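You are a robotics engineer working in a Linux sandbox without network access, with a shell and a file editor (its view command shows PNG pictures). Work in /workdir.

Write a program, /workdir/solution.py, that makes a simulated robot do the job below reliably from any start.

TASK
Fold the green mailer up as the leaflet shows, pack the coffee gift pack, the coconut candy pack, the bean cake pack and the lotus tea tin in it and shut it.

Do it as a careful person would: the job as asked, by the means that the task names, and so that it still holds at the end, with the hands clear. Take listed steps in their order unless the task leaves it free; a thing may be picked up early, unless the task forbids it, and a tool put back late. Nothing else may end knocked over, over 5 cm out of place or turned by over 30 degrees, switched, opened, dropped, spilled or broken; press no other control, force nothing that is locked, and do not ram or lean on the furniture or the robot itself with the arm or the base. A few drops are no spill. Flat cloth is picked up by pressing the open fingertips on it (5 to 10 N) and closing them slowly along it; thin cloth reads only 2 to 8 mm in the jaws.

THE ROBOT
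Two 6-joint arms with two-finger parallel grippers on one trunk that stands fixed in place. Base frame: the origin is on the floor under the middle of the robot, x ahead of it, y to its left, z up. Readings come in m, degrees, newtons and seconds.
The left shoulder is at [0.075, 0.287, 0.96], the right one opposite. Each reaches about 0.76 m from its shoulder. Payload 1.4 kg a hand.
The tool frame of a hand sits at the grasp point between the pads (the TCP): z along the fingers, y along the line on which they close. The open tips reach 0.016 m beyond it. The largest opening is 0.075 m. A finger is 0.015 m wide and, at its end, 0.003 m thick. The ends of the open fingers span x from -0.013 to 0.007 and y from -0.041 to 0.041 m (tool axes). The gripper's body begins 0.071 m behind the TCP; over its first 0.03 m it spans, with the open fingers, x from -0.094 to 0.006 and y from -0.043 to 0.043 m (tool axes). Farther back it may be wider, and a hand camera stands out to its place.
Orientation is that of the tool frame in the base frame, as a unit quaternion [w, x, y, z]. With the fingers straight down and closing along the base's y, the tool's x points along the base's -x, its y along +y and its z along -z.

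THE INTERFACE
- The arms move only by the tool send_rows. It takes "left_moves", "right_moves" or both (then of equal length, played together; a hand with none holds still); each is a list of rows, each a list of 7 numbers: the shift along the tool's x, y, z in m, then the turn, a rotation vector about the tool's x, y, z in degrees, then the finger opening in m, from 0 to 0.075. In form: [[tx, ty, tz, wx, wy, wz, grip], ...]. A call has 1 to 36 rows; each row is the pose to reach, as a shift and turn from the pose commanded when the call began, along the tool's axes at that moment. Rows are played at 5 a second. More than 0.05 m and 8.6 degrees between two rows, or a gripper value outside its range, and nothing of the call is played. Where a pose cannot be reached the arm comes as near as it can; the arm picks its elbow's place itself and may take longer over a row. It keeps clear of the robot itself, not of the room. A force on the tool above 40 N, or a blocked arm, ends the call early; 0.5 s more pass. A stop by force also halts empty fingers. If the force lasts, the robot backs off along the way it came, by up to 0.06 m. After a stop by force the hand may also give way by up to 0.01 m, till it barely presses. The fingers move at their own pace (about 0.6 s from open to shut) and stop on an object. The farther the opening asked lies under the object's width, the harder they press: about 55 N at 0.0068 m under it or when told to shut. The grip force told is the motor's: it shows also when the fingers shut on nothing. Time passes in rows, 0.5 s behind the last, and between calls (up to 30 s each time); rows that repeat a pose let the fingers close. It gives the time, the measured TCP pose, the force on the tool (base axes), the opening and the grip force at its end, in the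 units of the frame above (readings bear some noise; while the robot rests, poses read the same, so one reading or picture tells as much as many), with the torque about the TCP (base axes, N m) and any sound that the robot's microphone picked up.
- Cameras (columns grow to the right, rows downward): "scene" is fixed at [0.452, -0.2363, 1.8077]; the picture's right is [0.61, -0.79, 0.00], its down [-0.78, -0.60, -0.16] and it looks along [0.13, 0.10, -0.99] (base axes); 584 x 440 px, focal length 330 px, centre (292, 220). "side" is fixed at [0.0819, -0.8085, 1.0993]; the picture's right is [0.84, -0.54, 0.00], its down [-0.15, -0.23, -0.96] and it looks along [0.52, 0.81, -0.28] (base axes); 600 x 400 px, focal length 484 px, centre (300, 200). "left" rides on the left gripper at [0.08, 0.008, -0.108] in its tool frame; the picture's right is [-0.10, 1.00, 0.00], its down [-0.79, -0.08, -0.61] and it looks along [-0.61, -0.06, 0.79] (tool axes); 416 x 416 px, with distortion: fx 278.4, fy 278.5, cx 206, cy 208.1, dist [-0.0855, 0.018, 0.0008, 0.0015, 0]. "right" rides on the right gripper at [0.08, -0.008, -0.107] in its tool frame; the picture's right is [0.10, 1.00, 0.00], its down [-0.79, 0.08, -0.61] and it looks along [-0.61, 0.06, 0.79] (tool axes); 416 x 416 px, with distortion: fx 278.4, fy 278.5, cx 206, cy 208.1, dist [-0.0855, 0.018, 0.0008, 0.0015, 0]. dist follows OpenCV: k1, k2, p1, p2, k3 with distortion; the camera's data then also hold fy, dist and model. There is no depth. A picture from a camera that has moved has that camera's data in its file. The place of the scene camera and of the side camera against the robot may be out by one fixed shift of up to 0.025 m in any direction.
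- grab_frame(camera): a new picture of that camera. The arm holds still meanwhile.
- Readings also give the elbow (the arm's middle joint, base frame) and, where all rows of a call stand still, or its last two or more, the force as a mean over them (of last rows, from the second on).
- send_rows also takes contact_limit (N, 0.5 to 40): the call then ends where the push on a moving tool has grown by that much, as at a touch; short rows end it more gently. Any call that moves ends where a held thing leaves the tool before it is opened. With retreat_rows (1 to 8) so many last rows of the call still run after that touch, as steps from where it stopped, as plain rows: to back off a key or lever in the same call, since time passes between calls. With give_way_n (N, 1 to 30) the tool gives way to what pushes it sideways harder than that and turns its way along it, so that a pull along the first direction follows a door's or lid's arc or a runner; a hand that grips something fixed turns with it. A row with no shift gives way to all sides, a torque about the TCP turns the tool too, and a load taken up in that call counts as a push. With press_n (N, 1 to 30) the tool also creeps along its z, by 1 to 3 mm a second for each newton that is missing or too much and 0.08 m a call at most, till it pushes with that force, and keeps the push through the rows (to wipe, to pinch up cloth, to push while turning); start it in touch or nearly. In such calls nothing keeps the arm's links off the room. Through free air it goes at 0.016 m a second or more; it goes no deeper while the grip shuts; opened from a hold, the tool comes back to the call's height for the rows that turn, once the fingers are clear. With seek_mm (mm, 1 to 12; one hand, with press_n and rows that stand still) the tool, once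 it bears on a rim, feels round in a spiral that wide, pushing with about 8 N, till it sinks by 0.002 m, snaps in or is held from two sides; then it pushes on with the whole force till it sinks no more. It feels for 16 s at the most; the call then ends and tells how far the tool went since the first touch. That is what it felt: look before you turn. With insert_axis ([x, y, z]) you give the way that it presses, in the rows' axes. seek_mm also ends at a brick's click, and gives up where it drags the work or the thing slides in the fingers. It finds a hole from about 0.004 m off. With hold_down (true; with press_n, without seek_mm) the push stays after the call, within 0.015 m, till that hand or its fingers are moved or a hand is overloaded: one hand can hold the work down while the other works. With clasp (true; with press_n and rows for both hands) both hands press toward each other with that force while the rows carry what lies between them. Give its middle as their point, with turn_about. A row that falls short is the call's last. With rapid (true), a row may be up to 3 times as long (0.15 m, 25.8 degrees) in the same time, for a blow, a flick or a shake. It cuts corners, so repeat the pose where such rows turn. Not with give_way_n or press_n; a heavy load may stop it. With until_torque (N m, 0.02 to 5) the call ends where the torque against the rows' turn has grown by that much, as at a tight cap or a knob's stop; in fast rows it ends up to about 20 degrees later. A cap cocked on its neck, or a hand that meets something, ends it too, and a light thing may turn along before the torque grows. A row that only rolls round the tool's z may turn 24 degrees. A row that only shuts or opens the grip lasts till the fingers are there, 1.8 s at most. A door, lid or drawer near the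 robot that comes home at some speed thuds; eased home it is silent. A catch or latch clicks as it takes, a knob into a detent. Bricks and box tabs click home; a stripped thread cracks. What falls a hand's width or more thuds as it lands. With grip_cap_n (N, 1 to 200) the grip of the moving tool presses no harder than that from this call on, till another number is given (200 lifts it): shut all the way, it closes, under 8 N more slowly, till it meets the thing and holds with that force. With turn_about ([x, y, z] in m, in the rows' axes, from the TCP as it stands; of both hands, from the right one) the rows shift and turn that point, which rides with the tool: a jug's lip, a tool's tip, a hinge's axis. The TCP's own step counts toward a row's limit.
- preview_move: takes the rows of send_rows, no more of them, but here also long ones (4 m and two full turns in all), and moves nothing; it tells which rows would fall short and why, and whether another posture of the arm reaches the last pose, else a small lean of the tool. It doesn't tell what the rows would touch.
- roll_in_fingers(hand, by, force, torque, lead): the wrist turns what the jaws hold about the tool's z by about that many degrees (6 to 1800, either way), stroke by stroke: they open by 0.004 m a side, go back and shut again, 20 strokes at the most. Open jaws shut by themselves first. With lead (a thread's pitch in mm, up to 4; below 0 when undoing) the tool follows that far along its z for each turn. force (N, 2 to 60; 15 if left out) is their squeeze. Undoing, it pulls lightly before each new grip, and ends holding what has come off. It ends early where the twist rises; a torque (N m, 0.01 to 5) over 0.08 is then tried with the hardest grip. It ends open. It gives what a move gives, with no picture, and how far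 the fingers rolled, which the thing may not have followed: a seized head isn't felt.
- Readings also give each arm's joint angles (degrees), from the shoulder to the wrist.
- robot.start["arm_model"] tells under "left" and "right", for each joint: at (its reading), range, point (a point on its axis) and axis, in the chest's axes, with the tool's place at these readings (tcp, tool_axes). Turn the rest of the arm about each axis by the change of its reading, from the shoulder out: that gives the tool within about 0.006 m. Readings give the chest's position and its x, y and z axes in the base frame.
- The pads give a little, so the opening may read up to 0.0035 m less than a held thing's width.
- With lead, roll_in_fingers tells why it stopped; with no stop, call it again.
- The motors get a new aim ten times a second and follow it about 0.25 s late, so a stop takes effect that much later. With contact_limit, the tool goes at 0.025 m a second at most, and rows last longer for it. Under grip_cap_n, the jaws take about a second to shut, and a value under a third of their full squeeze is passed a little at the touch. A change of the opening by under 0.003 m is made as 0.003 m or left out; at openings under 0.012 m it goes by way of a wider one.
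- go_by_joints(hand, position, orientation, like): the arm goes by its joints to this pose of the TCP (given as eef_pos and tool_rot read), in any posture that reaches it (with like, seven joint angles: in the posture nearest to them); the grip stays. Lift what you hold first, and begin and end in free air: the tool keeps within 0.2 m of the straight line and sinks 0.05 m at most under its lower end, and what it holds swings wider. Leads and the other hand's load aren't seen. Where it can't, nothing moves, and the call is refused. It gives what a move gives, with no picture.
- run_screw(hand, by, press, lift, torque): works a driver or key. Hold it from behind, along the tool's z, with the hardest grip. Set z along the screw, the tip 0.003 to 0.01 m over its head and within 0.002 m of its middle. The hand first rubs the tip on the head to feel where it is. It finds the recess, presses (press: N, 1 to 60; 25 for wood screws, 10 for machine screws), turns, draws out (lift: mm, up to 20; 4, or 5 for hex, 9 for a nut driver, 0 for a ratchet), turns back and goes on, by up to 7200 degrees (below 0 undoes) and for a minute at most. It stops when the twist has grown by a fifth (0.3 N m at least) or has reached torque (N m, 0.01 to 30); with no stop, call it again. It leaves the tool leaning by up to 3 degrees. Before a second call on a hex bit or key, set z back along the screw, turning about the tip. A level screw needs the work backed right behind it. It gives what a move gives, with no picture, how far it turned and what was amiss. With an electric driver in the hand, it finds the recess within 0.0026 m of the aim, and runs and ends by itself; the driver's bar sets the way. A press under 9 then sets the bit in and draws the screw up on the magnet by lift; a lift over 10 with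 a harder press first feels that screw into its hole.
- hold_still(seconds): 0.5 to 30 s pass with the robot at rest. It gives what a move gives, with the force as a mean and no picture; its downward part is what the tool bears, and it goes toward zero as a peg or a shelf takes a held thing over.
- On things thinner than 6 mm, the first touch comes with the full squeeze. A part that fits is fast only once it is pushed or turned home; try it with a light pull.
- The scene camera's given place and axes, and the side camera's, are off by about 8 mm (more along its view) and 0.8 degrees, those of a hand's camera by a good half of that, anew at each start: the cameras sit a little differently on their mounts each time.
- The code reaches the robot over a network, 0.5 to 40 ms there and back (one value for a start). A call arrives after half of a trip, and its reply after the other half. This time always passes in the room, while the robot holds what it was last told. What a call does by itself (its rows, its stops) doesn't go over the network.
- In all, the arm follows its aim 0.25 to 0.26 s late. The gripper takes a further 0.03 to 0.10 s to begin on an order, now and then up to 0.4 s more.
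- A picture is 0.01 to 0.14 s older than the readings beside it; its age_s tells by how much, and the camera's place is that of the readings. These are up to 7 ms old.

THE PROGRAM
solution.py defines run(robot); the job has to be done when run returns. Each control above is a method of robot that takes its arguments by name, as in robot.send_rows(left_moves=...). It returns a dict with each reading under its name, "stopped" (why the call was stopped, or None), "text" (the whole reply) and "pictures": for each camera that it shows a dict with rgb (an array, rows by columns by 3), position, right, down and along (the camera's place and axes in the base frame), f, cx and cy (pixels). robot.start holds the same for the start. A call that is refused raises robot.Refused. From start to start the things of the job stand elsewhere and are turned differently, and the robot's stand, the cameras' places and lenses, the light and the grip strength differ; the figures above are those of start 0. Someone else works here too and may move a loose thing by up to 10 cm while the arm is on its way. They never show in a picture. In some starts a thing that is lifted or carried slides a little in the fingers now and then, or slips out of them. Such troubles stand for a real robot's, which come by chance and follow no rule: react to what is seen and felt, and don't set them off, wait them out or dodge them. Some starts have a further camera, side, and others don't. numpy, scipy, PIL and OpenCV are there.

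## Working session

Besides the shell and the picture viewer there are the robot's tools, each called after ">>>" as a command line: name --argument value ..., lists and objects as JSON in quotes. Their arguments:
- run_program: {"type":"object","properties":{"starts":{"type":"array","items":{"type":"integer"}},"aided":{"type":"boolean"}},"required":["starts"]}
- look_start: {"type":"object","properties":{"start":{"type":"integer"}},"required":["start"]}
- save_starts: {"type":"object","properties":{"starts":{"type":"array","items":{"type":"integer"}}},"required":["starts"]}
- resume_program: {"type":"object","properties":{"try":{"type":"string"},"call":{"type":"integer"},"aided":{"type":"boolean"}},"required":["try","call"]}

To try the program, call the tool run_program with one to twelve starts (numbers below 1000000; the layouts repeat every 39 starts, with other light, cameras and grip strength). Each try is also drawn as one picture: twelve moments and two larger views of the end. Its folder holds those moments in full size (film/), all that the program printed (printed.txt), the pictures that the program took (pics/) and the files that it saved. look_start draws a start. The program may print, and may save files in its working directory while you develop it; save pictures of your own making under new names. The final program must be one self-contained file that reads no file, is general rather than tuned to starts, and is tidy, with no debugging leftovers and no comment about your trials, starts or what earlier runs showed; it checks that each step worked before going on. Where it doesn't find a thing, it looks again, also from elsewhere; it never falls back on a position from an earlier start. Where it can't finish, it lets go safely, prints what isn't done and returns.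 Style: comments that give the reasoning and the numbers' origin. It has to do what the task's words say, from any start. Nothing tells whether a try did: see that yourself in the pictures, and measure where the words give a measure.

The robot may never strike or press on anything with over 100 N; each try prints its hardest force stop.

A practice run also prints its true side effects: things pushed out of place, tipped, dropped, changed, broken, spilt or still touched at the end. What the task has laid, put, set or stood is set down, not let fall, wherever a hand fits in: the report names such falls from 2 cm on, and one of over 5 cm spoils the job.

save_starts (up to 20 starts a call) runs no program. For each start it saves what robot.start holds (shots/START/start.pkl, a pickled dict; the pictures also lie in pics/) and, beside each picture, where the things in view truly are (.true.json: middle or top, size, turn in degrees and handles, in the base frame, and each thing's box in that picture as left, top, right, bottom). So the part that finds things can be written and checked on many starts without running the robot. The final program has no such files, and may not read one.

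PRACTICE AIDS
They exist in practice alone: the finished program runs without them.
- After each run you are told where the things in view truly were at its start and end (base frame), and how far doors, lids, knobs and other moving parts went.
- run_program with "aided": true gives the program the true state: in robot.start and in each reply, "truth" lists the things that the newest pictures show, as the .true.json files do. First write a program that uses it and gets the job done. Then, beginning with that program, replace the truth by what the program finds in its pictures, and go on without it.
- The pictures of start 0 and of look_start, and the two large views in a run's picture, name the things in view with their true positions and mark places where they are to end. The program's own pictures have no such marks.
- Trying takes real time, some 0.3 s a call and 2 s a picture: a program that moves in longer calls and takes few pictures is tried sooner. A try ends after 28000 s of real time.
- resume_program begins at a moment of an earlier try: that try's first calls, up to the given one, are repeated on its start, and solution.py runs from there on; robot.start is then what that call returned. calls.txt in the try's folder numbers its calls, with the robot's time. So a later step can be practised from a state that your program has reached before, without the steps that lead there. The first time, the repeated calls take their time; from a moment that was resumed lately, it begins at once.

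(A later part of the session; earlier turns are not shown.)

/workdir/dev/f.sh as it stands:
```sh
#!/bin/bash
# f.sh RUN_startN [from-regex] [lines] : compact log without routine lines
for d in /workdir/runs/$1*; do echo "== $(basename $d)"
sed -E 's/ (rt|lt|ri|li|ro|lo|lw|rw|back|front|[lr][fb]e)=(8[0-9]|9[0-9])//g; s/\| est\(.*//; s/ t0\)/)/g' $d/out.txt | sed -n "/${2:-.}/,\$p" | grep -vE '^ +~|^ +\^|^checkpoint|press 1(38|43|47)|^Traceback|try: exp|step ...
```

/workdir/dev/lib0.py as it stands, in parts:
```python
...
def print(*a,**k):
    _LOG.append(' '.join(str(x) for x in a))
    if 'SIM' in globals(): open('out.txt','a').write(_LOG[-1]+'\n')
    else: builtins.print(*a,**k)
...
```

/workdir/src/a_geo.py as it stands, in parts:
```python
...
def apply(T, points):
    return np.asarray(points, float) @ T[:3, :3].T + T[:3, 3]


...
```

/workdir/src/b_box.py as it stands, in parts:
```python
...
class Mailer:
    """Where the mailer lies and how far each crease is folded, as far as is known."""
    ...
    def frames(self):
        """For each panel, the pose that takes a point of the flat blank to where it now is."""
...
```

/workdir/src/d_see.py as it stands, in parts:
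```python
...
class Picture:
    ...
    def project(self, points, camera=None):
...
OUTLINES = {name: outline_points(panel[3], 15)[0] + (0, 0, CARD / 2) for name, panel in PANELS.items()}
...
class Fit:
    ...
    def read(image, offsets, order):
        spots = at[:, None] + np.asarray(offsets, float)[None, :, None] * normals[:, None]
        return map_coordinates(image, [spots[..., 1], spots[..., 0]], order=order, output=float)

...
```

>>> run_program --starts '[18,33,2,7,23,36]' --aided true

```text
start 18: the program ran to its end; ended at 803 s after 500 calls; force stops 0; side effects: none; picture: runs/082_start18/film.png
truly, at the start (base frame, m): green mailer middle [0.461, -0.129, 0.721], turned -80.0 degrees; coffee gift pack middle [0.432, 0.173, 0.731], turned -99.0 degrees; green mailer inside top [0.465, -0.128, 0.723], turned -80.0 degrees; coconut candy pack middle [0.44, -0.455, 0.729], turned -91.0 degrees; bean cake pack middle [0.574, 0.213, 0.729], turned -105.0 degrees; lotus tea tin middle [0.534, -0.431, 0.73], turned 11.0 degrees; green mailer left front ear middle [0.355, -0.022, 0.721], turned to -0.0 degrees (shut 90.0, open 0.0); green mailer left inner wall middle [0.425, 0.064, 0.721], turned to 0.0 degrees (shut 90.0, open 0.0); green mailer left wall top middle [0.431, 0.033, 0.721], turned to 0.0 degrees (shut 90.0, open 0.0); green mailer left outer wall middle [0.436, 0.001, 0.721], turned to -0.0 degrees (shut 90.0, open 0.0); green mailer front wall middle [0.377, -0.145, 0.721], turned to 0.0 degrees (shut 90.0, open 0.0); green mailer left back ear middle [0.521, 0.009, 0.721], turned to 0.0 degrees (shut 90.0, open 0.0); green mailer back wall middle [0.545, -0.113, 0.721], turned to -0.0 degrees (shut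 90.0, open 0.0); table chilli sauce bottle flip cap middle [0.37, -0.85, 0.907], turned to -0.0 degrees (shut 0.0, open 150.0); green mailer right front ear middle [0.401, -0.267, 0.721], turned to -0.0 degrees (shut 90.0, open 0.0); green mailer left lid wing middle [0.607, 0.013, 0.721], turned to 0.0 degrees (shut 90.0, open 0.0)
truly, at the end (base frame, m): green mailer middle [0.376, -0.008, 0.721], turned -92.0 degrees; coffee gift pack middle [0.385, 0.049, 0.734], turned -8.0 degrees; green mailer inside top [0.38, -0.008, 0.723], turned -92.0 degrees; coconut candy pack middle [0.381, -0.073, 0.732], turned 4.0 degrees; bean cake pack middle [0.359, -0.01, 0.732], turned -92.0 degrees; lotus tea tin middle [0.401, -0.013, 0.733], turned 8.0 degrees; green mailer right wall top middle [0.372, -0.108, 0.78], turned to 81.1 degrees (shut 90.0, open 0.0); green mailer left wall top middle [0.381, 0.092, 0.78], turned to 78.7 degrees (shut 90.0, open 0.0); green mailer right front ear middle [0.34, -0.106, 0.75], turned to 89.5 degrees (shut 90.0, open 0.0); green mailer left front ear middle [0.349, 0.094, 0.75], turned to 89.5 degrees (shut 90.0, open 0.0); green mailer right lid wing middle [0.373, -0.1, 0.756], turned to 90.1 degrees (shut 90.0, open 0.0); green mailer right outer wall middle [0.372, -0.111, 0.751], turned to 89.6 degrees (shut 90.0, open 0.0); green mailer left lid wing middle [0.381, 0.085, 0.756], turned to 89.0 degrees (shut 90.0, open 0.0); green mailer right inner wall middle [0.372, -0.104, 0.752], turned to 98.1 degrees (shut 90.0, open 0.0); green mailer left outer wall middle [0.381, 0.096, 0.751], turned to 89.6 degrees (shut 90.0, open 0.0); green mailer left inner wall middle [0.381, 0.089, 0.752], turned to 100.5 degrees (shut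 90.0, open 0.0)
truly, parts that move: green mailer left front ear turns from 90 (shut) to 0 (open) degrees: -0 at the start, -11.1 to 169.5 on the way, 89.5 at the end; green mailer left inner wall turns from 90 (shut) to 0 (open) degrees: 0 at the start, 0 to 119.5 on the way, 100.5 at the end; green mailer left wall top turns from 90 (shut) to 0 (open) degrees: 0 at the start, 0 to 86.8 on the way, 78.7 at the end; green mailer left outer wall turns from 90 (shut) to 0 (open) degrees: -0 at the start, -0 to 90.4 on the way, 89.6 at the end; green mailer front wall turns from 90 (shut) to 0 (open) degrees: 0 at the start, 0 to 149.2 on the way, 89.1 at the end; green mailer left back ear turns from 90 (shut) to 0 (open) degrees: 0 at the start, -21.9 to 165.9 on the way, 89.5 at the end; green mailer back wall turns from 90 (shut) to 0 (open) degrees: -0 at the start, -0 to 146.1 on the way, 91.3 at the end; table chilli sauce bottle flip cap turns from 0 (shut) to 150 (open) degrees: -0 at the start, -0 to -0 on the way, -0 at the end

start 33: the program ran to its end; ended at 837 s after 536 calls; force stops 0; side effects: none; picture: runs/082_start33/film.png
truly, at the start (base frame, m): green mailer middle [0.399, -0.001, 0.721], turned -118.0 degrees; coffee gift pack middle [0.399, 0.416, 0.731], turned -70.0 degrees; green mailer inside top [0.402, -0.003, 0.723], turned -118.0 degrees; coconut candy pack middle [0.398, -0.237, 0.729], turned -97.0 degrees; bean cake pack middle [0.513, 0.401, 0.729], turned -84.0 degrees; lotus tea tin middle [0.51, -0.277, 0.73], turned 0.0 degrees; green mailer right back ear middle [0.413, -0.151, 0.721], turned to 0.0 degrees (shut 90.0, open 0.0); green mailer right outer wall middle [0.336, -0.117, 0.721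], turned to -0.0 degrees (shut 90.0, open 0.0); green mailer right wall top middle [0.32, -0.146, 0.721], turned to 0.0 degrees (shut 90.0, open 0.0); green mailer left front ear middle [0.384, 0.149, 0.721], turned to -0.0 degrees (shut 90.0, open 0.0); green mailer right inner wall middle [0.305, -0.174, 0.721], turned to 0.0 degrees (shut 90.0, open 0.0); green mailer left outer wall middle [0.462, 0.116, 0.721], turned to -0.0 degrees (shut 90.0, open 0.0); green mailer left wall top middle [0.477, 0.144, 0.721], turned to 0.0 degrees (shut 90.0, open 0.0); green mailer right lid wing middle [0.495, -0.181, 0.721], turned to 0.0 degrees (shut 90.0, open 0.0); green mailer right front ear middle [0.265, -0.07, 0.721], turned to -0.0 degrees (shut 90.0, open 0.0); green mailer left inner wall middle [0.492, 0.172, 0.721], turned to 0.0 degrees (shut 90.0, open 0.0)
truly, at the end (base frame, m): green mailer middle [0.395, -0.002, 0.721], turned -94.0 degrees; coffee gift pack middle [0.409, 0.056, 0.734], turned -9.0 degrees; green mailer inside top [0.399, -0.002, 0.723], turned -94.0 degrees; coconut candy pack middle [0.395, -0.064, 0.732], turned -180.0 degrees; bean cake pack middle [0.373, -0.002, 0.732], turned -97.0 degrees; lotus tea tin middle [0.422, -0.006, 0.733], turned -3.0 degrees; green mailer right wall top middle [0.388, -0.102, 0.78], turned to 80.2 degrees (shut 90.0, open 0.0); green mailer left wall top middle [0.402, 0.098, 0.78], turned to 80.2 degrees (shut 90.0, open 0.0); green mailer right front ear middle [0.356, -0.099, 0.75], turned to 89.5 degrees (shut 90.0, open 0.0); green mailer left front ear middle [0.37, 0.101, 0.75], turned to 89.5 degrees (shut 90.0, open 0.0); green mailer right lid wing middle [0.389, -0.093, 0.756], turned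 to 91.3 degrees (shut 90.0, open 0.0); green mailer right outer wall middle [0.387, -0.105, 0.751], turned to 89.6 degrees (shut 90.0, open 0.0); green mailer right inner wall middle [0.388, -0.098, 0.752], turned to 98.9 degrees (shut 90.0, open 0.0); green mailer left lid wing middle [0.402, 0.09, 0.756], turned to 90.4 degrees (shut 90.0, open 0.0); green mailer left outer wall middle [0.402, 0.102, 0.751], turned to 89.6 degrees (shut 90.0, open 0.0); green mailer left inner wall middle [0.402, 0.095, 0.752], turned to 98.9 degrees (shut 90.0, open 0.0)
truly, parts that move: green mailer right back ear turns from 90 (shut) to 0 (open) degrees: 0 at the start, -22 to 167.4 on the way, 89.5 at the end; green mailer right outer wall turns from 90 (shut) to 0 (open) degrees: -0 at the start, -0 to 90.5 on the way, 89.6 at the end; green mailer right wall top turns from 90 (shut) to 0 (open) degrees: 0 at the start, 0 to 98.1 on the way, 80.2 at the end; green mailer left front ear turns from 90 (shut) to 0 (open) degrees: -0 at the start, -25.6 to 167.8 on the way, 89.5 at the end; green mailer right inner wall turns from 90 (shut) to 0 (open) degrees: 0 at the start, 0 to 116.6 on the way, 98.9 at the end; green mailer left outer wall turns from 90 (shut) to 0 (open) degrees: -0 at the start, -0 to 90.5 on the way, 89.6 at the end; green mailer left wall top turns from 90 (shut) to 0 (open) degrees: 0 at the start, 0 to 93.9 on the way, 80.2 at the end; green mailer right lid wing turns from 90 (shut) to 0 (open) degrees: 0 at the start, 0 to 167.9 on the way, 91.3 at the end

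start 2: the program ran to its end; ended at 696 s after 442 calls; force stops 0; side effects: none; picture: runs/082_start2/film.png
truly, at the start (base frame, m): green mailer middle [0.332, 0.023, 0.721], turned -111.0 degrees; coffee gift pack middle [0.334, 0.364, 0.731], turned -62.0 degrees; green mailer inside top [0.336, 0.022, 0.723], turned -111.0 degrees; coconut candy pack middle [0.34, -0.325, 0.729], turned -93.0 degrees; bean cake pack middle [0.458, 0.366, 0.729], turned -106.0 degrees; lotus tea tin middle [0.472, -0.328, 0.73], turned 32.0 degrees; green mailer right outer wall middle [0.285, -0.1, 0.721], turned to -0.0 degrees (shut 90.0, open 0.0); green mailer right back ear middle [0.366, -0.123, 0.721], turned to 0.0 degrees (shut 90.0, open 0.0); green mailer right wall top middle [0.273, -0.131, 0.721], turned to 0.0 degrees (shut 90.0, open 0.0); green mailer right inner wall middle [0.262, -0.16, 0.721], turned to 0.0 degrees (shut 90.0, open 0.0); green mailer right front ear middle [0.209, -0.063, 0.721], turned to -0.0 degrees (shut 90.0, open 0.0); green mailer back wall middle [0.412, -0.007, 0.721], turned to -0.0 degrees (shut 90.0, open 0.0); green mailer right lid wing middle [0.451, -0.143, 0.721], turned to 0.0 degrees (shut 90.0, open 0.0); green mailer front wall middle [0.252, 0.054, 0.721], turned to 0.0 degrees (shut 90.0, open 0.0); green mailer lid middle [0.49, -0.037, 0.721], turned to -0.0 degrees (shut 90.0, open 0.0); green mailer left front ear middle [0.298, 0.17, 0.721], turned to -0.0 degrees (shut 90.0, open 0.0)
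truly, at the end (base frame, m): green mailer middle [0.398, 0.01, 0.721], turned -93.0 degrees; coffee gift pack middle [0.41, 0.068, 0.734], turned -7.0 degrees; green mailer inside top [0.402, 0.01, 0.723], turned -93.0 degrees; coconut candy pack middle [0.401, -0.052, 0.732], turned 1.0 degrees; bean cake pack middle [0.377, 0.01, 0.732], turned -91.0 degrees; lotus tea tin middle [0.425, 0.006, 0.733], turned 30.0 degrees; green mailer right wall top middle [0.392, -0.09, 0.78], turned to 80.3 degrees (shut 90.0, open 0.0); green mailer left wall top middle [0.403, 0.111, 0.78], turned to 81.4 degrees (shut 90.0, open 0.0); green mailer right front ear middle [0.36, -0.088, 0.75], turned to 89.5 degrees (shut 90.0, open 0.0); green mailer left front ear middle [0.371, 0.112, 0.75], turned to 89.5 degrees (shut 90.0, open 0.0); green mailer right lid wing middle [0.393, -0.081, 0.756], turned to 90.9 degrees (shut 90.0, open 0.0); green mailer right outer wall middle [0.392, -0.093, 0.751], turned to 89.6 degrees (shut 90.0, open 0.0); green mailer right inner wall middle [0.393, -0.086, 0.752], turned to 98.9 degrees (shut 90.0, open 0.0); green mailer left lid wing middle [0.403, 0.103, 0.756], turned to 89.0 degrees (shut 90.0, open 0.0); green mailer left outer wall middle [0.403, 0.114, 0.751], turned to 89.6 degrees (shut 90.0, open 0.0); green mailer left inner wall middle [0.403, 0.107, 0.752], turned to 97.8 degrees (shut 90.0, open 0.0)
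truly, parts that move: green mailer right outer wall turns from 90 (shut) to 0 (open) degrees: -0 at the start, -0 to 90.5 on the way, 89.6 at the end; green mailer right back ear turns from 90 (shut) to 0 (open) degrees: 0 at the start, -19.8 to 170.3 on the way, 89.5 at the end; green mailer right wall top turns from 90 (shut) to 0 (open) degrees: 0 at the start, 0 to 98.4 on the way, 80.3 at the end; green mailer right inner wall turns from 90 (shut) to 0 (open) degrees: 0 at the start, 0 to 111.9 on the way, 98.9 at the end; green mailer right front ear turns from 90 (shut) to 0 (open) degrees: -0 at the start, -10.9 to 168.6 on the way, 89.5 at the end; green mailer back wall turns from 90 (shut) to 0 (open) degrees: -0 at the start, -0 to 145.2 on the way, 91.3 at the end; green mailer right lid wing turns from 90 (shut) to 0 (open) degrees: 0 at the start, 0 to 172 on the way, 90.9 at the end; green mailer front wall turns from 90 (shut) to 0 (open) degrees: 0 at the start, 0 to 149.1 on the way, 89.1 at the end

start 7: the program ran to its end; ended at 791 s after 516 calls; force stops 0; side effects: none; picture: runs/082_start7/film.png
truly, at the start (base frame, m): green mailer middle [0.45, -0.168, 0.721], turned -56.0 degrees; coffee gift pack middle [0.393, 0.234, 0.731], turned -69.0 degrees; green mailer inside top [0.453, -0.166, 0.723], turned -56.0 degrees; coconut candy pack middle [0.365, -0.387, 0.729], turned -77.0 degrees; bean cake pack middle [0.503, 0.254, 0.729], turned -108.0 degrees; lotus tea tin middle [0.489, -0.414, 0.73], turned -4.0 degrees; green mailer front wall middle [0.379, -0.216, 0.721], turned to 0.0 degrees (shut 90.0, open 0.0); green mailer left inner wall middle [0.338, -0.006, 0.721], turned to 0.0 degrees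 (shut 90.0, open 0.0); green mailer right front ear middle [0.451, -0.318, 0.721], turned to -0.0 degrees (shut 90.0, open 0.0); green mailer left wall top middle [0.356, -0.032, 0.721], turned to 0.0 degrees (shut 90.0, open 0.0); green mailer left outer wall middle [0.374, -0.059, 0.721], turned to -0.0 degrees (shut 90.0, open 0.0); green mailer left front ear middle [0.309, -0.113, 0.721], turned to -0.0 degrees (shut 90.0, open 0.0); green mailer right outer wall middle [0.525, -0.277, 0.721], turned to -0.0 degrees (shut 90.0, open 0.0); green mailer left back ear middle [0.448, -0.017, 0.721], turned to 0.0 degrees (shut 90.0, open 0.0); green mailer right wall top middle [0.543, -0.304, 0.721], turned to 0.0 degrees (shut 90.0, open 0.0); green mailer right inner wall middle [0.561, -0.33, 0.721], turned to 0.0 degrees (shut 90.0, open 0.0)
truly, at the end (base frame, m): green mailer middle [0.375, -0.007, 0.721], turned -93.0 degrees; coffee gift pack middle [0.386, 0.049, 0.734], turned -7.0 degrees; green mailer inside top [0.379, -0.007, 0.723], turned -93.0 degrees; coconut candy pack middle [0.381, -0.073, 0.732], turned 4.0 degrees; bean cake pack middle [0.354, -0.01, 0.732], turned -93.0 degrees; lotus tea tin middle [0.401, -0.014, 0.733], turned -5.0 degrees; green mailer right wall top middle [0.37, -0.107, 0.78], turned to 80.4 degrees (shut 90.0, open 0.0); green mailer left wall top middle [0.38, 0.093, 0.78], turned to 80.6 degrees (shut 90.0, open 0.0); green mailer right front ear middle [0.338, -0.106, 0.75], turned to 89.5 degrees (shut 90.0, open 0.0); green mailer left front ear middle [0.348, 0.094, 0.75], turned to 89.5 degrees (shut 90.0, open 0.0); green mailer right lid wing middle [0.371, -0.099, 0.756], turned to 90.3 degrees (shut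 90.0, open 0.0); green mailer right outer wall middle [0.37, -0.111, 0.751], turned to 89.6 degrees (shut 90.0, open 0.0); green mailer left lid wing middle [0.38, 0.085, 0.756], turned to 89.0 degrees (shut 90.0, open 0.0); green mailer right inner wall middle [0.37, -0.103, 0.752], turned to 98.7 degrees (shut 90.0, open 0.0); green mailer left outer wall middle [0.38, 0.096, 0.751], turned to 89.6 degrees (shut 90.0, open 0.0); green mailer left inner wall middle [0.38, 0.089, 0.752], turned to 98.6 degrees (shut 90.0, open 0.0)
truly, parts that move: green mailer front wall turns from 90 (shut) to 0 (open) degrees: 0 at the start, 0 to 149.9 on the way, 89.1 at the end; green mailer left inner wall turns from 90 (shut) to 0 (open) degrees: 0 at the start, 0 to 113 on the way, 98.6 at the end; green mailer right front ear turns from 90 (shut) to 0 (open) degrees: -0 at the start, -28.3 to 167.9 on the way, 89.5 at the end; green mailer left wall top turns from 90 (shut) to 0 (open) degrees: 0 at the start, 0 to 98.1 on the way, 80.6 at the end; green mailer left outer wall turns from 90 (shut) to 0 (open) degrees: -0 at the start, -0 to 90.5 on the way, 89.6 at the end; green mailer left front ear turns from 90 (shut) to 0 (open) degrees: -0 at the start, -11.6 to 167.7 on the way, 89.5 at the end; green mailer right outer wall turns from 90 (shut) to 0 (open) degrees: -0 at the start, -0 to 90.6 on the way, 89.6 at the end; green mailer left back ear turns from 90 (shut) to 0 (open) degrees: 0 at the start, -22.2 to 162.7 on the way, 89.5 at the end

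start 23: the program ran to its end; ended at 716 s after 447 calls; force stops 0; side effects: none; picture: runs/082_start23/film.png
truly, at the start (base frame, m): green mailer middle [0.294, 0.03, 0.721], turned -93.0 degrees; coffee gift pack middle [0.266, 0.356, 0.731], turned -69.0 degrees; green mailer inside top [0.298, 0.03, 0.723], turned -93.0 degrees; coconut candy pack middle [0.271, -0.273, 0.729], turned -91.0 degrees; bean cake pack middle [0.399, 0.312, 0.729], turned -90.0 degrees; lotus tea tin middle [0.406, -0.286, 0.73], turned -14.0 degrees; green mailer left back ear middle [0.386, 0.15, 0.721], turned to 0.0 degrees (shut 90.0, open 0.0); green mailer left outer wall middle [0.302, 0.162, 0.721], turned to -0.0 degrees (shut 90.0, open 0.0); green mailer left wall top middle [0.304, 0.195, 0.721], turned to 0.0 degrees (shut 90.0, open 0.0); green mailer left inner wall middle [0.306, 0.227, 0.721], turned to 0.0 degrees (shut 90.0, open 0.0); green mailer left lid wing middle [0.471, 0.133, 0.721], turned to 0.0 degrees (shut 90.0, open 0.0); green mailer right wall top middle [0.285, -0.134, 0.721], turned to 0.0 degrees (shut 90.0, open 0.0); green mailer right outer wall middle [0.287, -0.102, 0.721], turned to -0.0 degrees (shut 90.0, open 0.0); green mailer right inner wall middle [0.283, -0.166, 0.721], turned to 0.0 degrees (shut 90.0, open 0.0); green mailer right back ear middle [0.371, -0.099, 0.721], turned to 0.0 degrees (shut 90.0, open 0.0); green mailer left front ear middle [0.218, 0.16, 0.721], turned to -0.0 degrees (shut 90.0, open 0.0)
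truly, at the end (base frame, m): green mailer middle [0.384, 0.006, 0.721], turned -90.0 degrees; coffee gift pack middle [0.392, 0.064, 0.734], turned -7.0 degrees; green mailer inside top [0.388, 0.006, 0.723], turned -90.0 degrees; coconut candy pack middle [0.386, -0.057, 0.732], turned -174.0 degrees; bean cake pack middle [0.364, 0.004, 0.732], turned -91.0 degrees; lotus tea tin middle [0.406, 0.002, 0.733], turned -14.0 degrees; green mailer right wall top middle [0.383, -0.095, 0.78], turned to 81.6 degrees (shut 90.0, open 0.0); green mailer left wall top middle [0.385, 0.106, 0.78], turned to 81.0 degrees (shut 90.0, open 0.0); green mailer right front ear middle [0.351, -0.094, 0.75], turned to 89.5 degrees (shut 90.0, open 0.0); green mailer left front ear middle [0.353, 0.106, 0.75], turned to 89.5 degrees (shut 90.0, open 0.0); green mailer right lid wing middle [0.383, -0.087, 0.756], turned to 89.0 degrees (shut 90.0, open 0.0); green mailer right outer wall middle [0.383, -0.098, 0.751], turned to 89.6 degrees (shut 90.0, open 0.0); green mailer right inner wall middle [0.383, -0.091, 0.752], turned to 97.6 degrees (shut 90.0, open 0.0); green mailer left lid wing middle [0.385, 0.098, 0.756], turned to 89.8 degrees (shut 90.0, open 0.0); green mailer left outer wall middle [0.385, 0.109, 0.751], turned to 89.6 degrees (shut 90.0, open 0.0); green mailer left inner wall middle [0.385, 0.102, 0.752], turned to 98.2 degrees (shut 90.0, open 0.0)
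truly, parts that move: green mailer left back ear turns from 90 (shut) to 0 (open) degrees: 0 at the start, -21.6 to 168.3 on the way, 89.5 at the end; green mailer left outer wall turns from 90 (shut) to 0 (open) degrees: -0 at the start, -0 to 90.4 on the way, 89.6 at the end; green mailer left wall top turns from 90 (shut) to 0 (open) degrees: 0 at the start, 0 to 97.9 on the way, 81 at the end; green mailer left inner wall turns from 90 (shut) to 0 (open) degrees: 0 at the start, 0 to 119.2 on the way, 98.2 at the end; green mailer left lid wing turns from 90 (shut) to 0 (open) degrees: 0 at the start, 0 to 168.2 on the way, 89.8 at the end; green mailer right wall top turns from 90 (shut) to 0 (open) degrees: 0 at the start, 0 to 98.2 on the way, 81.6 at the end; green mailer right outer wall turns from 90 (shut) to 0 (open) degrees: -0 at the start, -0 to 90.4 on the way, 89.6 at the end; green mailer right inner wall turns from 90 (shut) to 0 (open) degrees: 0 at the start, 0 to 117.8 on the way, 97.6 at the end

start 36: the program ran to its end; ended at 73 s after 44 calls; force stops 0; side effects: none; picture: runs/082_start36/film.png
truly, at the start (base frame, m): green mailer middle [0.478, -0.119, 0.721], turned -112.0 degrees; coffee gift pack middle [0.41, 0.221, 0.731], turned -78.0 degrees; green mailer inside top [0.482, -0.12, 0.723], turned -112.0 degrees; coconut candy pack middle [0.41, -0.427, 0.729], turned -94.0 degrees; bean cake pack middle [0.559, 0.215, 0.729], turned -79.0 degrees; lotus tea tin middle [0.535, -0.43, 0.73], turned -38.0 degrees; green mailer right inner wall middle [0.404, -0.3, 0.721], turned to 0.0 degrees (shut 90.0, open 0.0); green mailer right wall top middle [0.416, -0.271, 0.721], turned to 0.0 degrees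 (shut 90.0, open 0.0); green mailer right outer wall middle [0.428, -0.241, 0.721], turned to -0.0 degrees (shut 90.0, open 0.0); green mailer right back ear middle [0.509, -0.266, 0.721], turned to 0.0 degrees (shut 90.0, open 0.0); green mailer right front ear middle [0.353, -0.202, 0.721], turned to -0.0 degrees (shut 90.0, open 0.0); green mailer right lid wing middle [0.593, -0.288, 0.721], turned to 0.0 degrees (shut 90.0, open 0.0); green mailer left front ear middle [0.448, 0.029, 0.721], turned to -0.0 degrees (shut 90.0, open 0.0); green mailer back wall middle [0.558, -0.151, 0.721], turned to -0.0 degrees (shut 90.0, open 0.0); green mailer front wall middle [0.4, -0.086, 0.721], turned to 0.0 degrees (shut 90.0, open 0.0); green mailer lid middle [0.635, -0.183, 0.721], turned to -0.0 degrees (shut 90.0, open 0.0)
truly, at the end (base frame, m): green mailer middle [0.478, -0.119, 0.721], turned -112.0 degrees; coffee gift pack middle [0.41, 0.221, 0.731], turned -78.0 degrees; green mailer inside top [0.482, -0.12, 0.723], turned -112.0 degrees; coconut candy pack middle [0.41, -0.427, 0.729], turned -94.0 degrees; bean cake pack middle [0.559, 0.215, 0.729], turned -79.0 degrees; lotus tea tin middle [0.535, -0.43, 0.73], turned -38.0 degrees; green mailer right inner wall middle [0.404, -0.3, 0.721], turned to 0.0 degrees (shut 90.0, open 0.0); green mailer right wall top middle [0.416, -0.271, 0.721], turned to 0.0 degrees (shut 90.0, open 0.0); table chilli sauce bottle flip cap middle [0.37, -0.8, 0.907], turned to -0.0 degrees (shut 0.0, open 150.0); green mailer right front ear middle [0.353, -0.202, 0.721], turned to -0.0 degrees (shut 90.0, open 0.0); green mailer right outer wall middle [0.428, -0.241, 0.721], turned to -0.0 degrees (shut 90.0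, open 0.0); table chilli sauce bottle middle [0.37, -0.8, 0.821], turned -160.0 degrees; green mailer right back ear middle [0.509, -0.266, 0.721], turned to 0.0 degrees (shut 90.0, open 0.0)
truly, parts that move: green mailer right inner wall turns from 90 (shut) to 0 (open) degrees: 0 at the start, 0 to 0 on the way, 0 at the end; green mailer right wall top turns from 90 (shut) to 0 (open) degrees: 0 at the start, 0 to 0 on the way, 0 at the end; green mailer right outer wall turns from 90 (shut) to 0 (open) degrees: -0 at the start, -0 to -0 on the way, -0 at the end; green mailer right back ear turns from 90 (shut) to 0 (open) degrees: 0 at the start, 0 to 0 on the way, 0 at the end; green mailer right front ear turns from 90 (shut) to 0 (open) degrees: -0 at the start, -0 to -0 on the way, -0 at the end; green mailer right lid wing turns from 90 (shut) to 0 (open) degrees: 0 at the start, 0 to 0 on the way, 0 at the end; green mailer left front ear turns from 90 (shut) to 0 (open) degrees: -0 at the start, -0 to -0 on the way, -0 at the end; green mailer back wall turns from 90 (shut) to 0 (open) degrees: -0 at the start, -0 to -0 on the way, -0 at the end
```

```bash
cd /workdir && cp -r src src_082 && dev/f.sh 082_start36 . 12; for s in 18 33 2 7 23; do grep -hE "lid fits|== shut_lid|Failed|Error" runs/082_start$s/out.txt | cut -c1-260; done; cat dev/harness.py
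```

```text
== 082_start36
calibrated {'left': 9, 'right': 9} 4.5
gauge [-8.6  7.5] 1.4
goods {'coff': array([422., 216.]), 'coco': array([ 412., -434.]), 'bean': array([574., 206.]), 'lotu': array([ 538., -440.])} 176.0 -401.0
  File "solution.py", line 1747, in lay_out
    square_up(body, work_place(np.clip((left + right) / 2, -145, 145)))
  File "solution.py", line 939, in square_up
    body.travel(**{side: above[side]})
  File "solution.py", line 510, in travel
    raise Failed(f'the {side} hand cannot reach where it is needed')
<run_path>.Failed: the left hand cannot reach where it is needed

end: calls 44 pics 21 clock 71.9 real 79
lid fits [(4, 39, 961, 7), (5, 53, 883, 0), (5, 54, 874, 88), (53, 55, 874, 322), (57, 60, 900, 319), (91, 84, 1080, 205)]
lid fits [(0, 48, 677, 288), (41, 60, 1015, 157), (42, 57, 951, 137), (57, 56, 993, 135), (84, 86, 1247, 0), (95, 83, 1249, 0)]
500  802s == shut_lid | l[-106  161  264] r[ -92 -164  264] | rt=81 lt=79 rfe=90 lfe=90 rw=90 ro=90 lw=89 ri=98 lo=90 li=100 coff(7 57 14 y-6 t0) coco(7 -65 12 y6 t0) bean(-17 -3 12 y-90 t0) lotu(25 -4 13 y10 t0) box(376 -8 0 y-2 t0) | est(377 -10 y-2.5)
lid fits [(1, 39, 945, 8), (1, 39, 938, 8), (26, 58, 708, 347), (52, 55, 577, 383), (58, 60, 573, 388), (86, 84, 757, 196)]
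lid fits [(13, 48, 699, 414), (41, 57, 655, 172), (44, 60, 841, 261), (50, 54, 732, 202), (85, 65, 763, 163), (86, 85, 946, 0)]
536  836s == shut_lid | l[-112  159  264] r[ -91 -167  264] | rt=80 lt=80 rfe=90 lfe=90 rw=91 ro=90 ri=99 lw=90 lo=90 li=99 coff(10 59 14 y-5 t0) coco(4 -62 12 y4 t0) bean(-22 -2 12 y87 t0) lotu(27 -2 13 y1 t0) box(395 -2 0 y-4 t0) | est(397 -2 y-3.8)
lid fits [(3, 40, 996, 3), (3, 43, 898, 109), (23, 91, 412, 493), (37, 62, 334, 618), (86, 44, 448, 454), (92, 88, 329, 518)]
lid fits [(-3, 48, 637, 435), (41, 58, 714, 129), (45, 58, 731, 112), (55, 53, 782, 152), (84, 85, 1017, 0), (95, 84, 1034, 0)]
442  694s == shut_lid | l[-107  158  262] r[ -91 -168  262] | rt=80 lt=81 rfe=90 lfe=90 rw=91 ro=90 ri=99 lw=89 lo=90 li=98 coff(9 59 14 y-4 t0) coco(6 -62 12 y4 t0) bean(-21 -1 12 y-88 t0) lotu(27 -3 13 y33 t0) box(398 10 0 y-3 t0) | est(397 11 y-2.6)
lid fits [(3, 39, 959, 6), (4, 52, 872, 1), (13, 56, 745, 317), (5, 50, 878, 2), (57, 60, 612, 358), (86, 85, 796, 186)]
lid fits [(0, 48, 767, 305), (42, 60, 791, 205), (41, 57, 728, 192), (42, 57, 730, 188), (84, 65, 752, 164), (85, 85, 1036, 0)]
516  790s == shut_lid | l[-107  161  263] r[ -95 -165  263] | rt=80 lt=81 rfe=90 lfe=90 rw=90 ro=90 lw=89 ri=99 lo=90 li=99 coff(8 56 14 y-4 t0) coco(9 -66 12 y7 t0) bean(-21 -4 12 y-90 t0) lotu(26 -6 13 y-2 t0) box(375 -7 0 y-3 t0) | est(374 -10 y-2.2)
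lid fits [(4, 39, 1228, 7), (4, 48, 1173, 65), (4, 61, 1148, 188), (33, 57, 899, 331), (58, 59, 715, 365), (94, 83, 872, 204)]
lid fits [(5, 51, 1115, 386), (34, 59, 966, 341), (39, 88, 1103, 257), (36, 84, 980, 47), (83, 60, 1013, 17), (95, 84, 1286, 1)]
447  715s == shut_lid | l[-102  160  262] r[ -92 -168  263] | rt=82 lt=81 rfe=90 lfe=90 rw=89 ro=90 ri=98 lw=90 lo=90 li=98 coff(8 58 14 y-7 t0) coco(2 -63 12 y6 t0) bean(-20 -2 12 y89 t0) lotu(22 -4 13 y-14 t0) box(384 6 0 y0 t0) | est(382 3 y-1.8)

# ======== dev harness ========
import pickle, time, builtins, os, traceback, copy
np.set_printoptions(precision=1, suppress=True, linewidth=170)
def log(*a):
    open('out.txt', 'a').write(' '.join(str(x) for x in a) + '\n')
SHORT = {'front wall': 'front', 'back wall': 'back', 'lid': 'lid'}
for _s in SIGN:
    for _a, _b in (('front ear', 'front ear'), ('back ear', 'back ear'), ('outer wall', 'outer'), ('wall top', 'top'), ('inner wall', 'inner'), ('lid wing', 'wing')):
        SHORT[f'{_s} {_a}'] = f'{_s} {_b}'
class Spy:
    """records every call"""
    def __init__(s, robot):
        s.r = robot; s.start = robot.start; s.Refused = robot.Refused; s.n = 0; s.truth = robot.start.get('truth'); s.rec = []; s.t0 = time.time(); s.clock = robot.start['clock']; s.npic = 0; s.folds = {}; s.place = np.eye(4)
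    def __getattr__(s, name):
        f = getattr(s.r, name)
        def call(**kw):
            r = f(**kw); s.n += 1
            if r.get('truth'):
                s.truth = r['truth']; box, folds = true_state(s); s.folds.update({k: (s.n, v) for k, v in folds.items()})
                if box: s.place = true_place(s)
            s.clock = r.get('clock', s.clock)
            if name == 'grab_frame': s.npic += 1
            for k, v in r.items():
                if 'out of reach' in k or 'sound' in k or 'hear' in k or (k == 'stopped' and v): log('   !!', s.n, k[:30], str(v)[:200])
            return r
        return call
def true_state(spy):
    out = {}; box = None
    for t in spy.truth or []:
        n = t['name']
        if n == 'green mailer': box = t
        elif 'now' in t: out[SHORT.get(n[13:], n[13:])] = t['now']
    return box, out
def true_place(spy):
    box, _ = true_state(spy)
    return on_table(box['centre'][0] * 1e3, box['centre'][1] * 1e3, box['yaw'] + 90)
def state(spy):
    box, f = true_state(spy)
    s = ' '.join('%s=%.0f' % (''.join(w[0] for w in k.split()) if ' ' in k else k, v) for k, v in f.items() if abs(v) > 0.7)
    if G.get('show goods') and box:
        I = inverse(true_place(spy))
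        for t in spy.truth:
            if t['name'] in SIZES:
                p = apply(I, np.array(t['centre']) * 1e3)
                if abs(p[1]) < 130: s += ' %s(%.0f %.0f %.0f y%.0f t%.0f)' % (t['name'][:4], *p, (t['yaw'] - box['yaw']) % 180 - 90, t['tilt'])
    if box: s += ' box(%.0f %.0f %.0f y%.0f t%.0f)' % (box['centre'][0] * 1e3, box['centre'][1] * 1e3, box['centre'][2] * 1e3 - 721, (box['yaw'] + 270) % 360 - 180, box['tilt'])
    return s
def variant(tag):
    for i in range(99):
        try: os.makedirs(f'/tmp/lock_{tag}_{i}'); return i
        except FileExistsError: pass
def run(robot):
    spy = Spy(robot)
    try: experiment(spy)
    except SystemExit: pass
    except Exception: log(traceback.format_exc()[-900:])
    log('end: calls', spy.n, 'pics', spy.npic, 'clock', spy.clock, 'real %.0f' % (time.time() - spy.t0))
G = {}
def check(tag='', cam=None):
    b = G['b']; spy = b.robot
    for c in (cam or G.get('cams') or '').split(): spy.grab_frame(camera=c)
    I = inverse(b.mailer.place)
    log('%3d %4.0fs' % (spy.n, spy.clock), tag, '|', *['%s%s' % (h[0], np.round(apply(I, a.here(a.aim.tip).p)).astype(int)) for h, a in b.arms.items() if np.linalg.norm(a.aim.p[:2] - b.mailer.place[:2, 3]) < 330], '|', state(spy),
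        '| est(%.0f %.0f y%.1f)' % (*(G['gauge'] @ b.mailer.place)[:2, 3], yaw_of(G['gauge'] @ b.mailer.place)))
    if tag in G.get('cp', ()): checkpoint(tag.replace(' ', '_'))
    if G.get('guard') and true_state(spy)[0] and apart(true_place(spy), G['gauge'] @ b.mailer.place) > G['guard']: log('GUARD'); raise SystemExit
def dump_state(b):
    return dict(arms={h: {k: (v.__dict__ if k == 'aim' else v) for k, v in a.__dict__.items()} for h, a in b.arms.items()}, place=b.mailer.place, folds=b.mailer.folds,
                rest={k: v for k, v in b.__dict__.items() if k not in ('robot', 'arms', 'mailer', 'reply')}, gauge=G.get('gauge'), n=b.robot.n, extra=G.get('extra'))
def load_state(b, S, cal_only=False):
    for h, a in b.arms.items():
        for k, v in S['arms'][h].items():
            if k == 'aim': v = Aim(**v)
            if not cal_only or k in ('seat', 'offsets', 'mount'): setattr(a, k, v)
        if cal_only: a.aim = a.here()
    b.mailer = Mailer(S['place'], S['folds']); b.__dict__.update(S['rest']); G['gauge'] = S['gauge']; G['extra'] = S.get('extra')
    if not cal_only: b.robot.n = S['n']
def checkpoint(name):
    b = G['b']; pickle.dump(dump_state(b), open(f'state_{name}.pkl', 'wb')); log('checkpoint', name, 'call', b.robot.n)
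def begin(spy, resume=None):
    b = G['b'] = Body(spy)
    if resume:
        load_state(b, pickle.load(open(resume, 'rb'))); return b
    key = '/workdir/dev/cal/%.4f_%.4f_%.4f.pkl' % (*spy.start['left_eef_pos'][:2], spy.start['pictures']['scene']['rgb'].mean())
    G['goods'] = [t for t in spy.truth if 'mailer' not in t['name']]
    if os.path.exists(key):
        load_state(b, pickle.load(open(key, 'rb')), True); park(b)
    else:
        B = true_place(spy); calibrate(b); G['gauge'] = pose((B - b.mailer.place)[:3, 3]); pickle.dump(dump_state(b), open(key, 'wb'))
        log('gauge', G['gauge'][:2, 3], '%.1f' % (yaw_of(B) - yaw_of(b.mailer.place)))
    return b
def true_folds(b, names=None):
    b.look('scene'); f = true_state(b.robot)[1]
    b.mailer.folds.update({k: v for k, v in f.items() if k in b.mailer.folds})
def true_mid(spy):
    L=pickle.load(open('/workdir/dev/layouts.pkl','rb'));c=[t for t in spy.start['truth'] if t['name']=='green mailer'][0]['centre']
    l=min(L.values(),key=lambda l:np.hypot(l['green mailer'][0]-c[0]*1e3,l['green mailer'][1]-c[1]*1e3))
    return (l['coffee gift pack'][1]-40+l['coconut candy pack'][1]+33)/2
def keep(b, pictures):
    box, f = true_state(b.robot); G.setdefault('folds', {}).update(G.get('seen', {}))
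    pickle.dump(dict(pics=[dict(rgb=p.rgb, f=p.focal[0], fy=p.focal[1], cx=p.centre[0], cy=p.centre[1], dist=p.dist, camera=p.camera, slack=p.slack) for p in pictures], casts=b.casts,
        place=b.mailer.place, folds=dict(b.mailer.folds), true=inverse(G['gauge']) @ b.robot.place, true_folds={k: v for k, (n, v) in b.robot.folds.items() if n > b.robot.n - 8}), open('survey_%03d.pkl' % b.robot.n, 'wb'))
```

View /workdir/runs/082_start18/film.png

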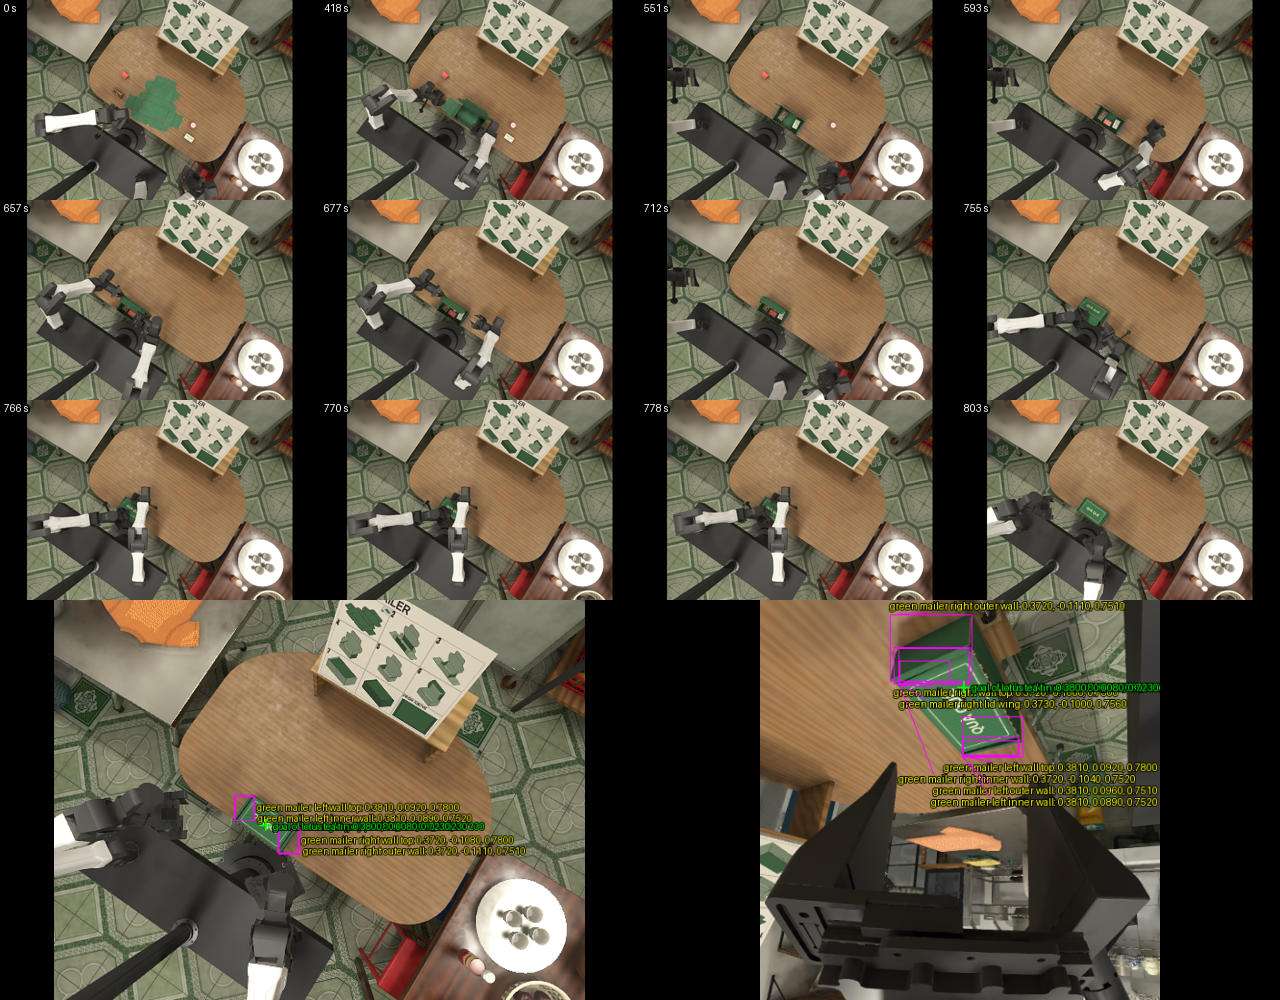

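```bash
cd /workdir && ls runs/082_start18/ | tr '\n' ' '; cat > dev/sv.py <<'E'
import sys,glob,pickle,numpy as np,cv2
src=''.join(open(f).read() for f in sorted(glob.glob('/workdir/src/*.py')))
exec(src)
np.set_printoptions(precision=1,suppress=True,linewidth=170)
def log(*a):print(*a)
def load(f):
    S=pickle.load(open(f,'rb'))
    P=[Picture(d,d['camera'],S['casts'][c],d['slack']) for d,c in zip(S['pics'],('scene','left','right'))]
    return S,P
def surveys(run): return sorted(glob.glob(f'/workdir/runs/{run}/survey_*.pkl'))
def crop(p,m,size=300,half=None,draw=False):
    c=p.project(apply(m.place,(0,0,50)));r=half or int(175*p.focal[0]/np.linalg.norm(p.camera[:3,3]-m.place[:3,3]))
    k=size/(2*r);M=np.float32([[k,0,size/2-k*c[0]],[0,k,size/2-k*c[1]]])
    im=cv2.warpAffine(p.rgb,M,(size,size),flags=cv2.INTER_CUBIC)
    if draw:
        for n,fr in m.frames().items():
            o=p.project(apply(fr,OUTLINES[n]));o=o@M[:,:2].T+M[:,2];cv2.polylines(im,[np.int32(o*8)],True,(255,0,255),1,cv2.LINE_AA,3)
    return im
def save(rows,f='/workdir/t.png'): cv2.imwrite(f,np.vstack([np.hstack(r) for r in rows])[...,::-1])
E
python3 - <<'E'
exec(open('/workdir/dev/sv.py').read())
rows=[]
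fs=surveys('082_start33');print([f[-7:-4] for f in fs])
for i in (1,2,4):
    S,P=load(fs[i]);m=Mailer(S['place'],S['folds']);print({k:round(v) for k,v in S['true_folds'].items()})
    rows.append([crop(p,m,380) for p in P])
save(rows)
E
```

```text
calls.txt film film.png out.txt pics printed.txt solution.py state_1.pkl state_2.pkl state_3.pkl state_4.pkl state_5.pkl state_6.pkl state_7.pkl survey_155.pkl survey_208.pkl survey_278.pkl survey_389.pkl survey_445.pkl survey_453.pkl survey_499.pkl ['173', '226', '296', '417', '473', '481', '535']
{'sauce bottle flip cap': 0, 'right inner': 0, 'right top': 0, 'left front ear': 88, 'right back ear': 86, 'right outer': 0, 'left inner': 0, 'right wing': 8, 'front': 85, 'left outer': 0, 'right front ear': 87, 'back': 76, 'left top': 0, 'left back ear': 87, 'left wing': 0, 'lid': 0, 'tuck flap': 0}
{'sauce bottle flip cap': 0, 'right inner': 99, 'right top': 80, 'left front ear': 90, 'right back ear': 90, 'right outer': 90, 'left inner': 99, 'right wing': 7, 'front': 89, 'left outer': 90, 'right front ear': 90, 'back': 89, 'left top': 80, 'left back ear': 90, 'left wing': 12, 'lid': 0, 'tuck flap': 0}
{'sauce bottle flip cap': 0, 'right inner': 99, 'right top': 80, 'left front ear': 90, 'right back ear': 90, 'right outer': 90, 'left inner': 99, 'right wing': 91, 'front': 90, 'left outer': 90, 'right front ear': 90, 'back': 90, 'left top': 80, 'left back ear': 90, 'left wing': 90, 'lid': -1, 'tuck flap': 39}
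```

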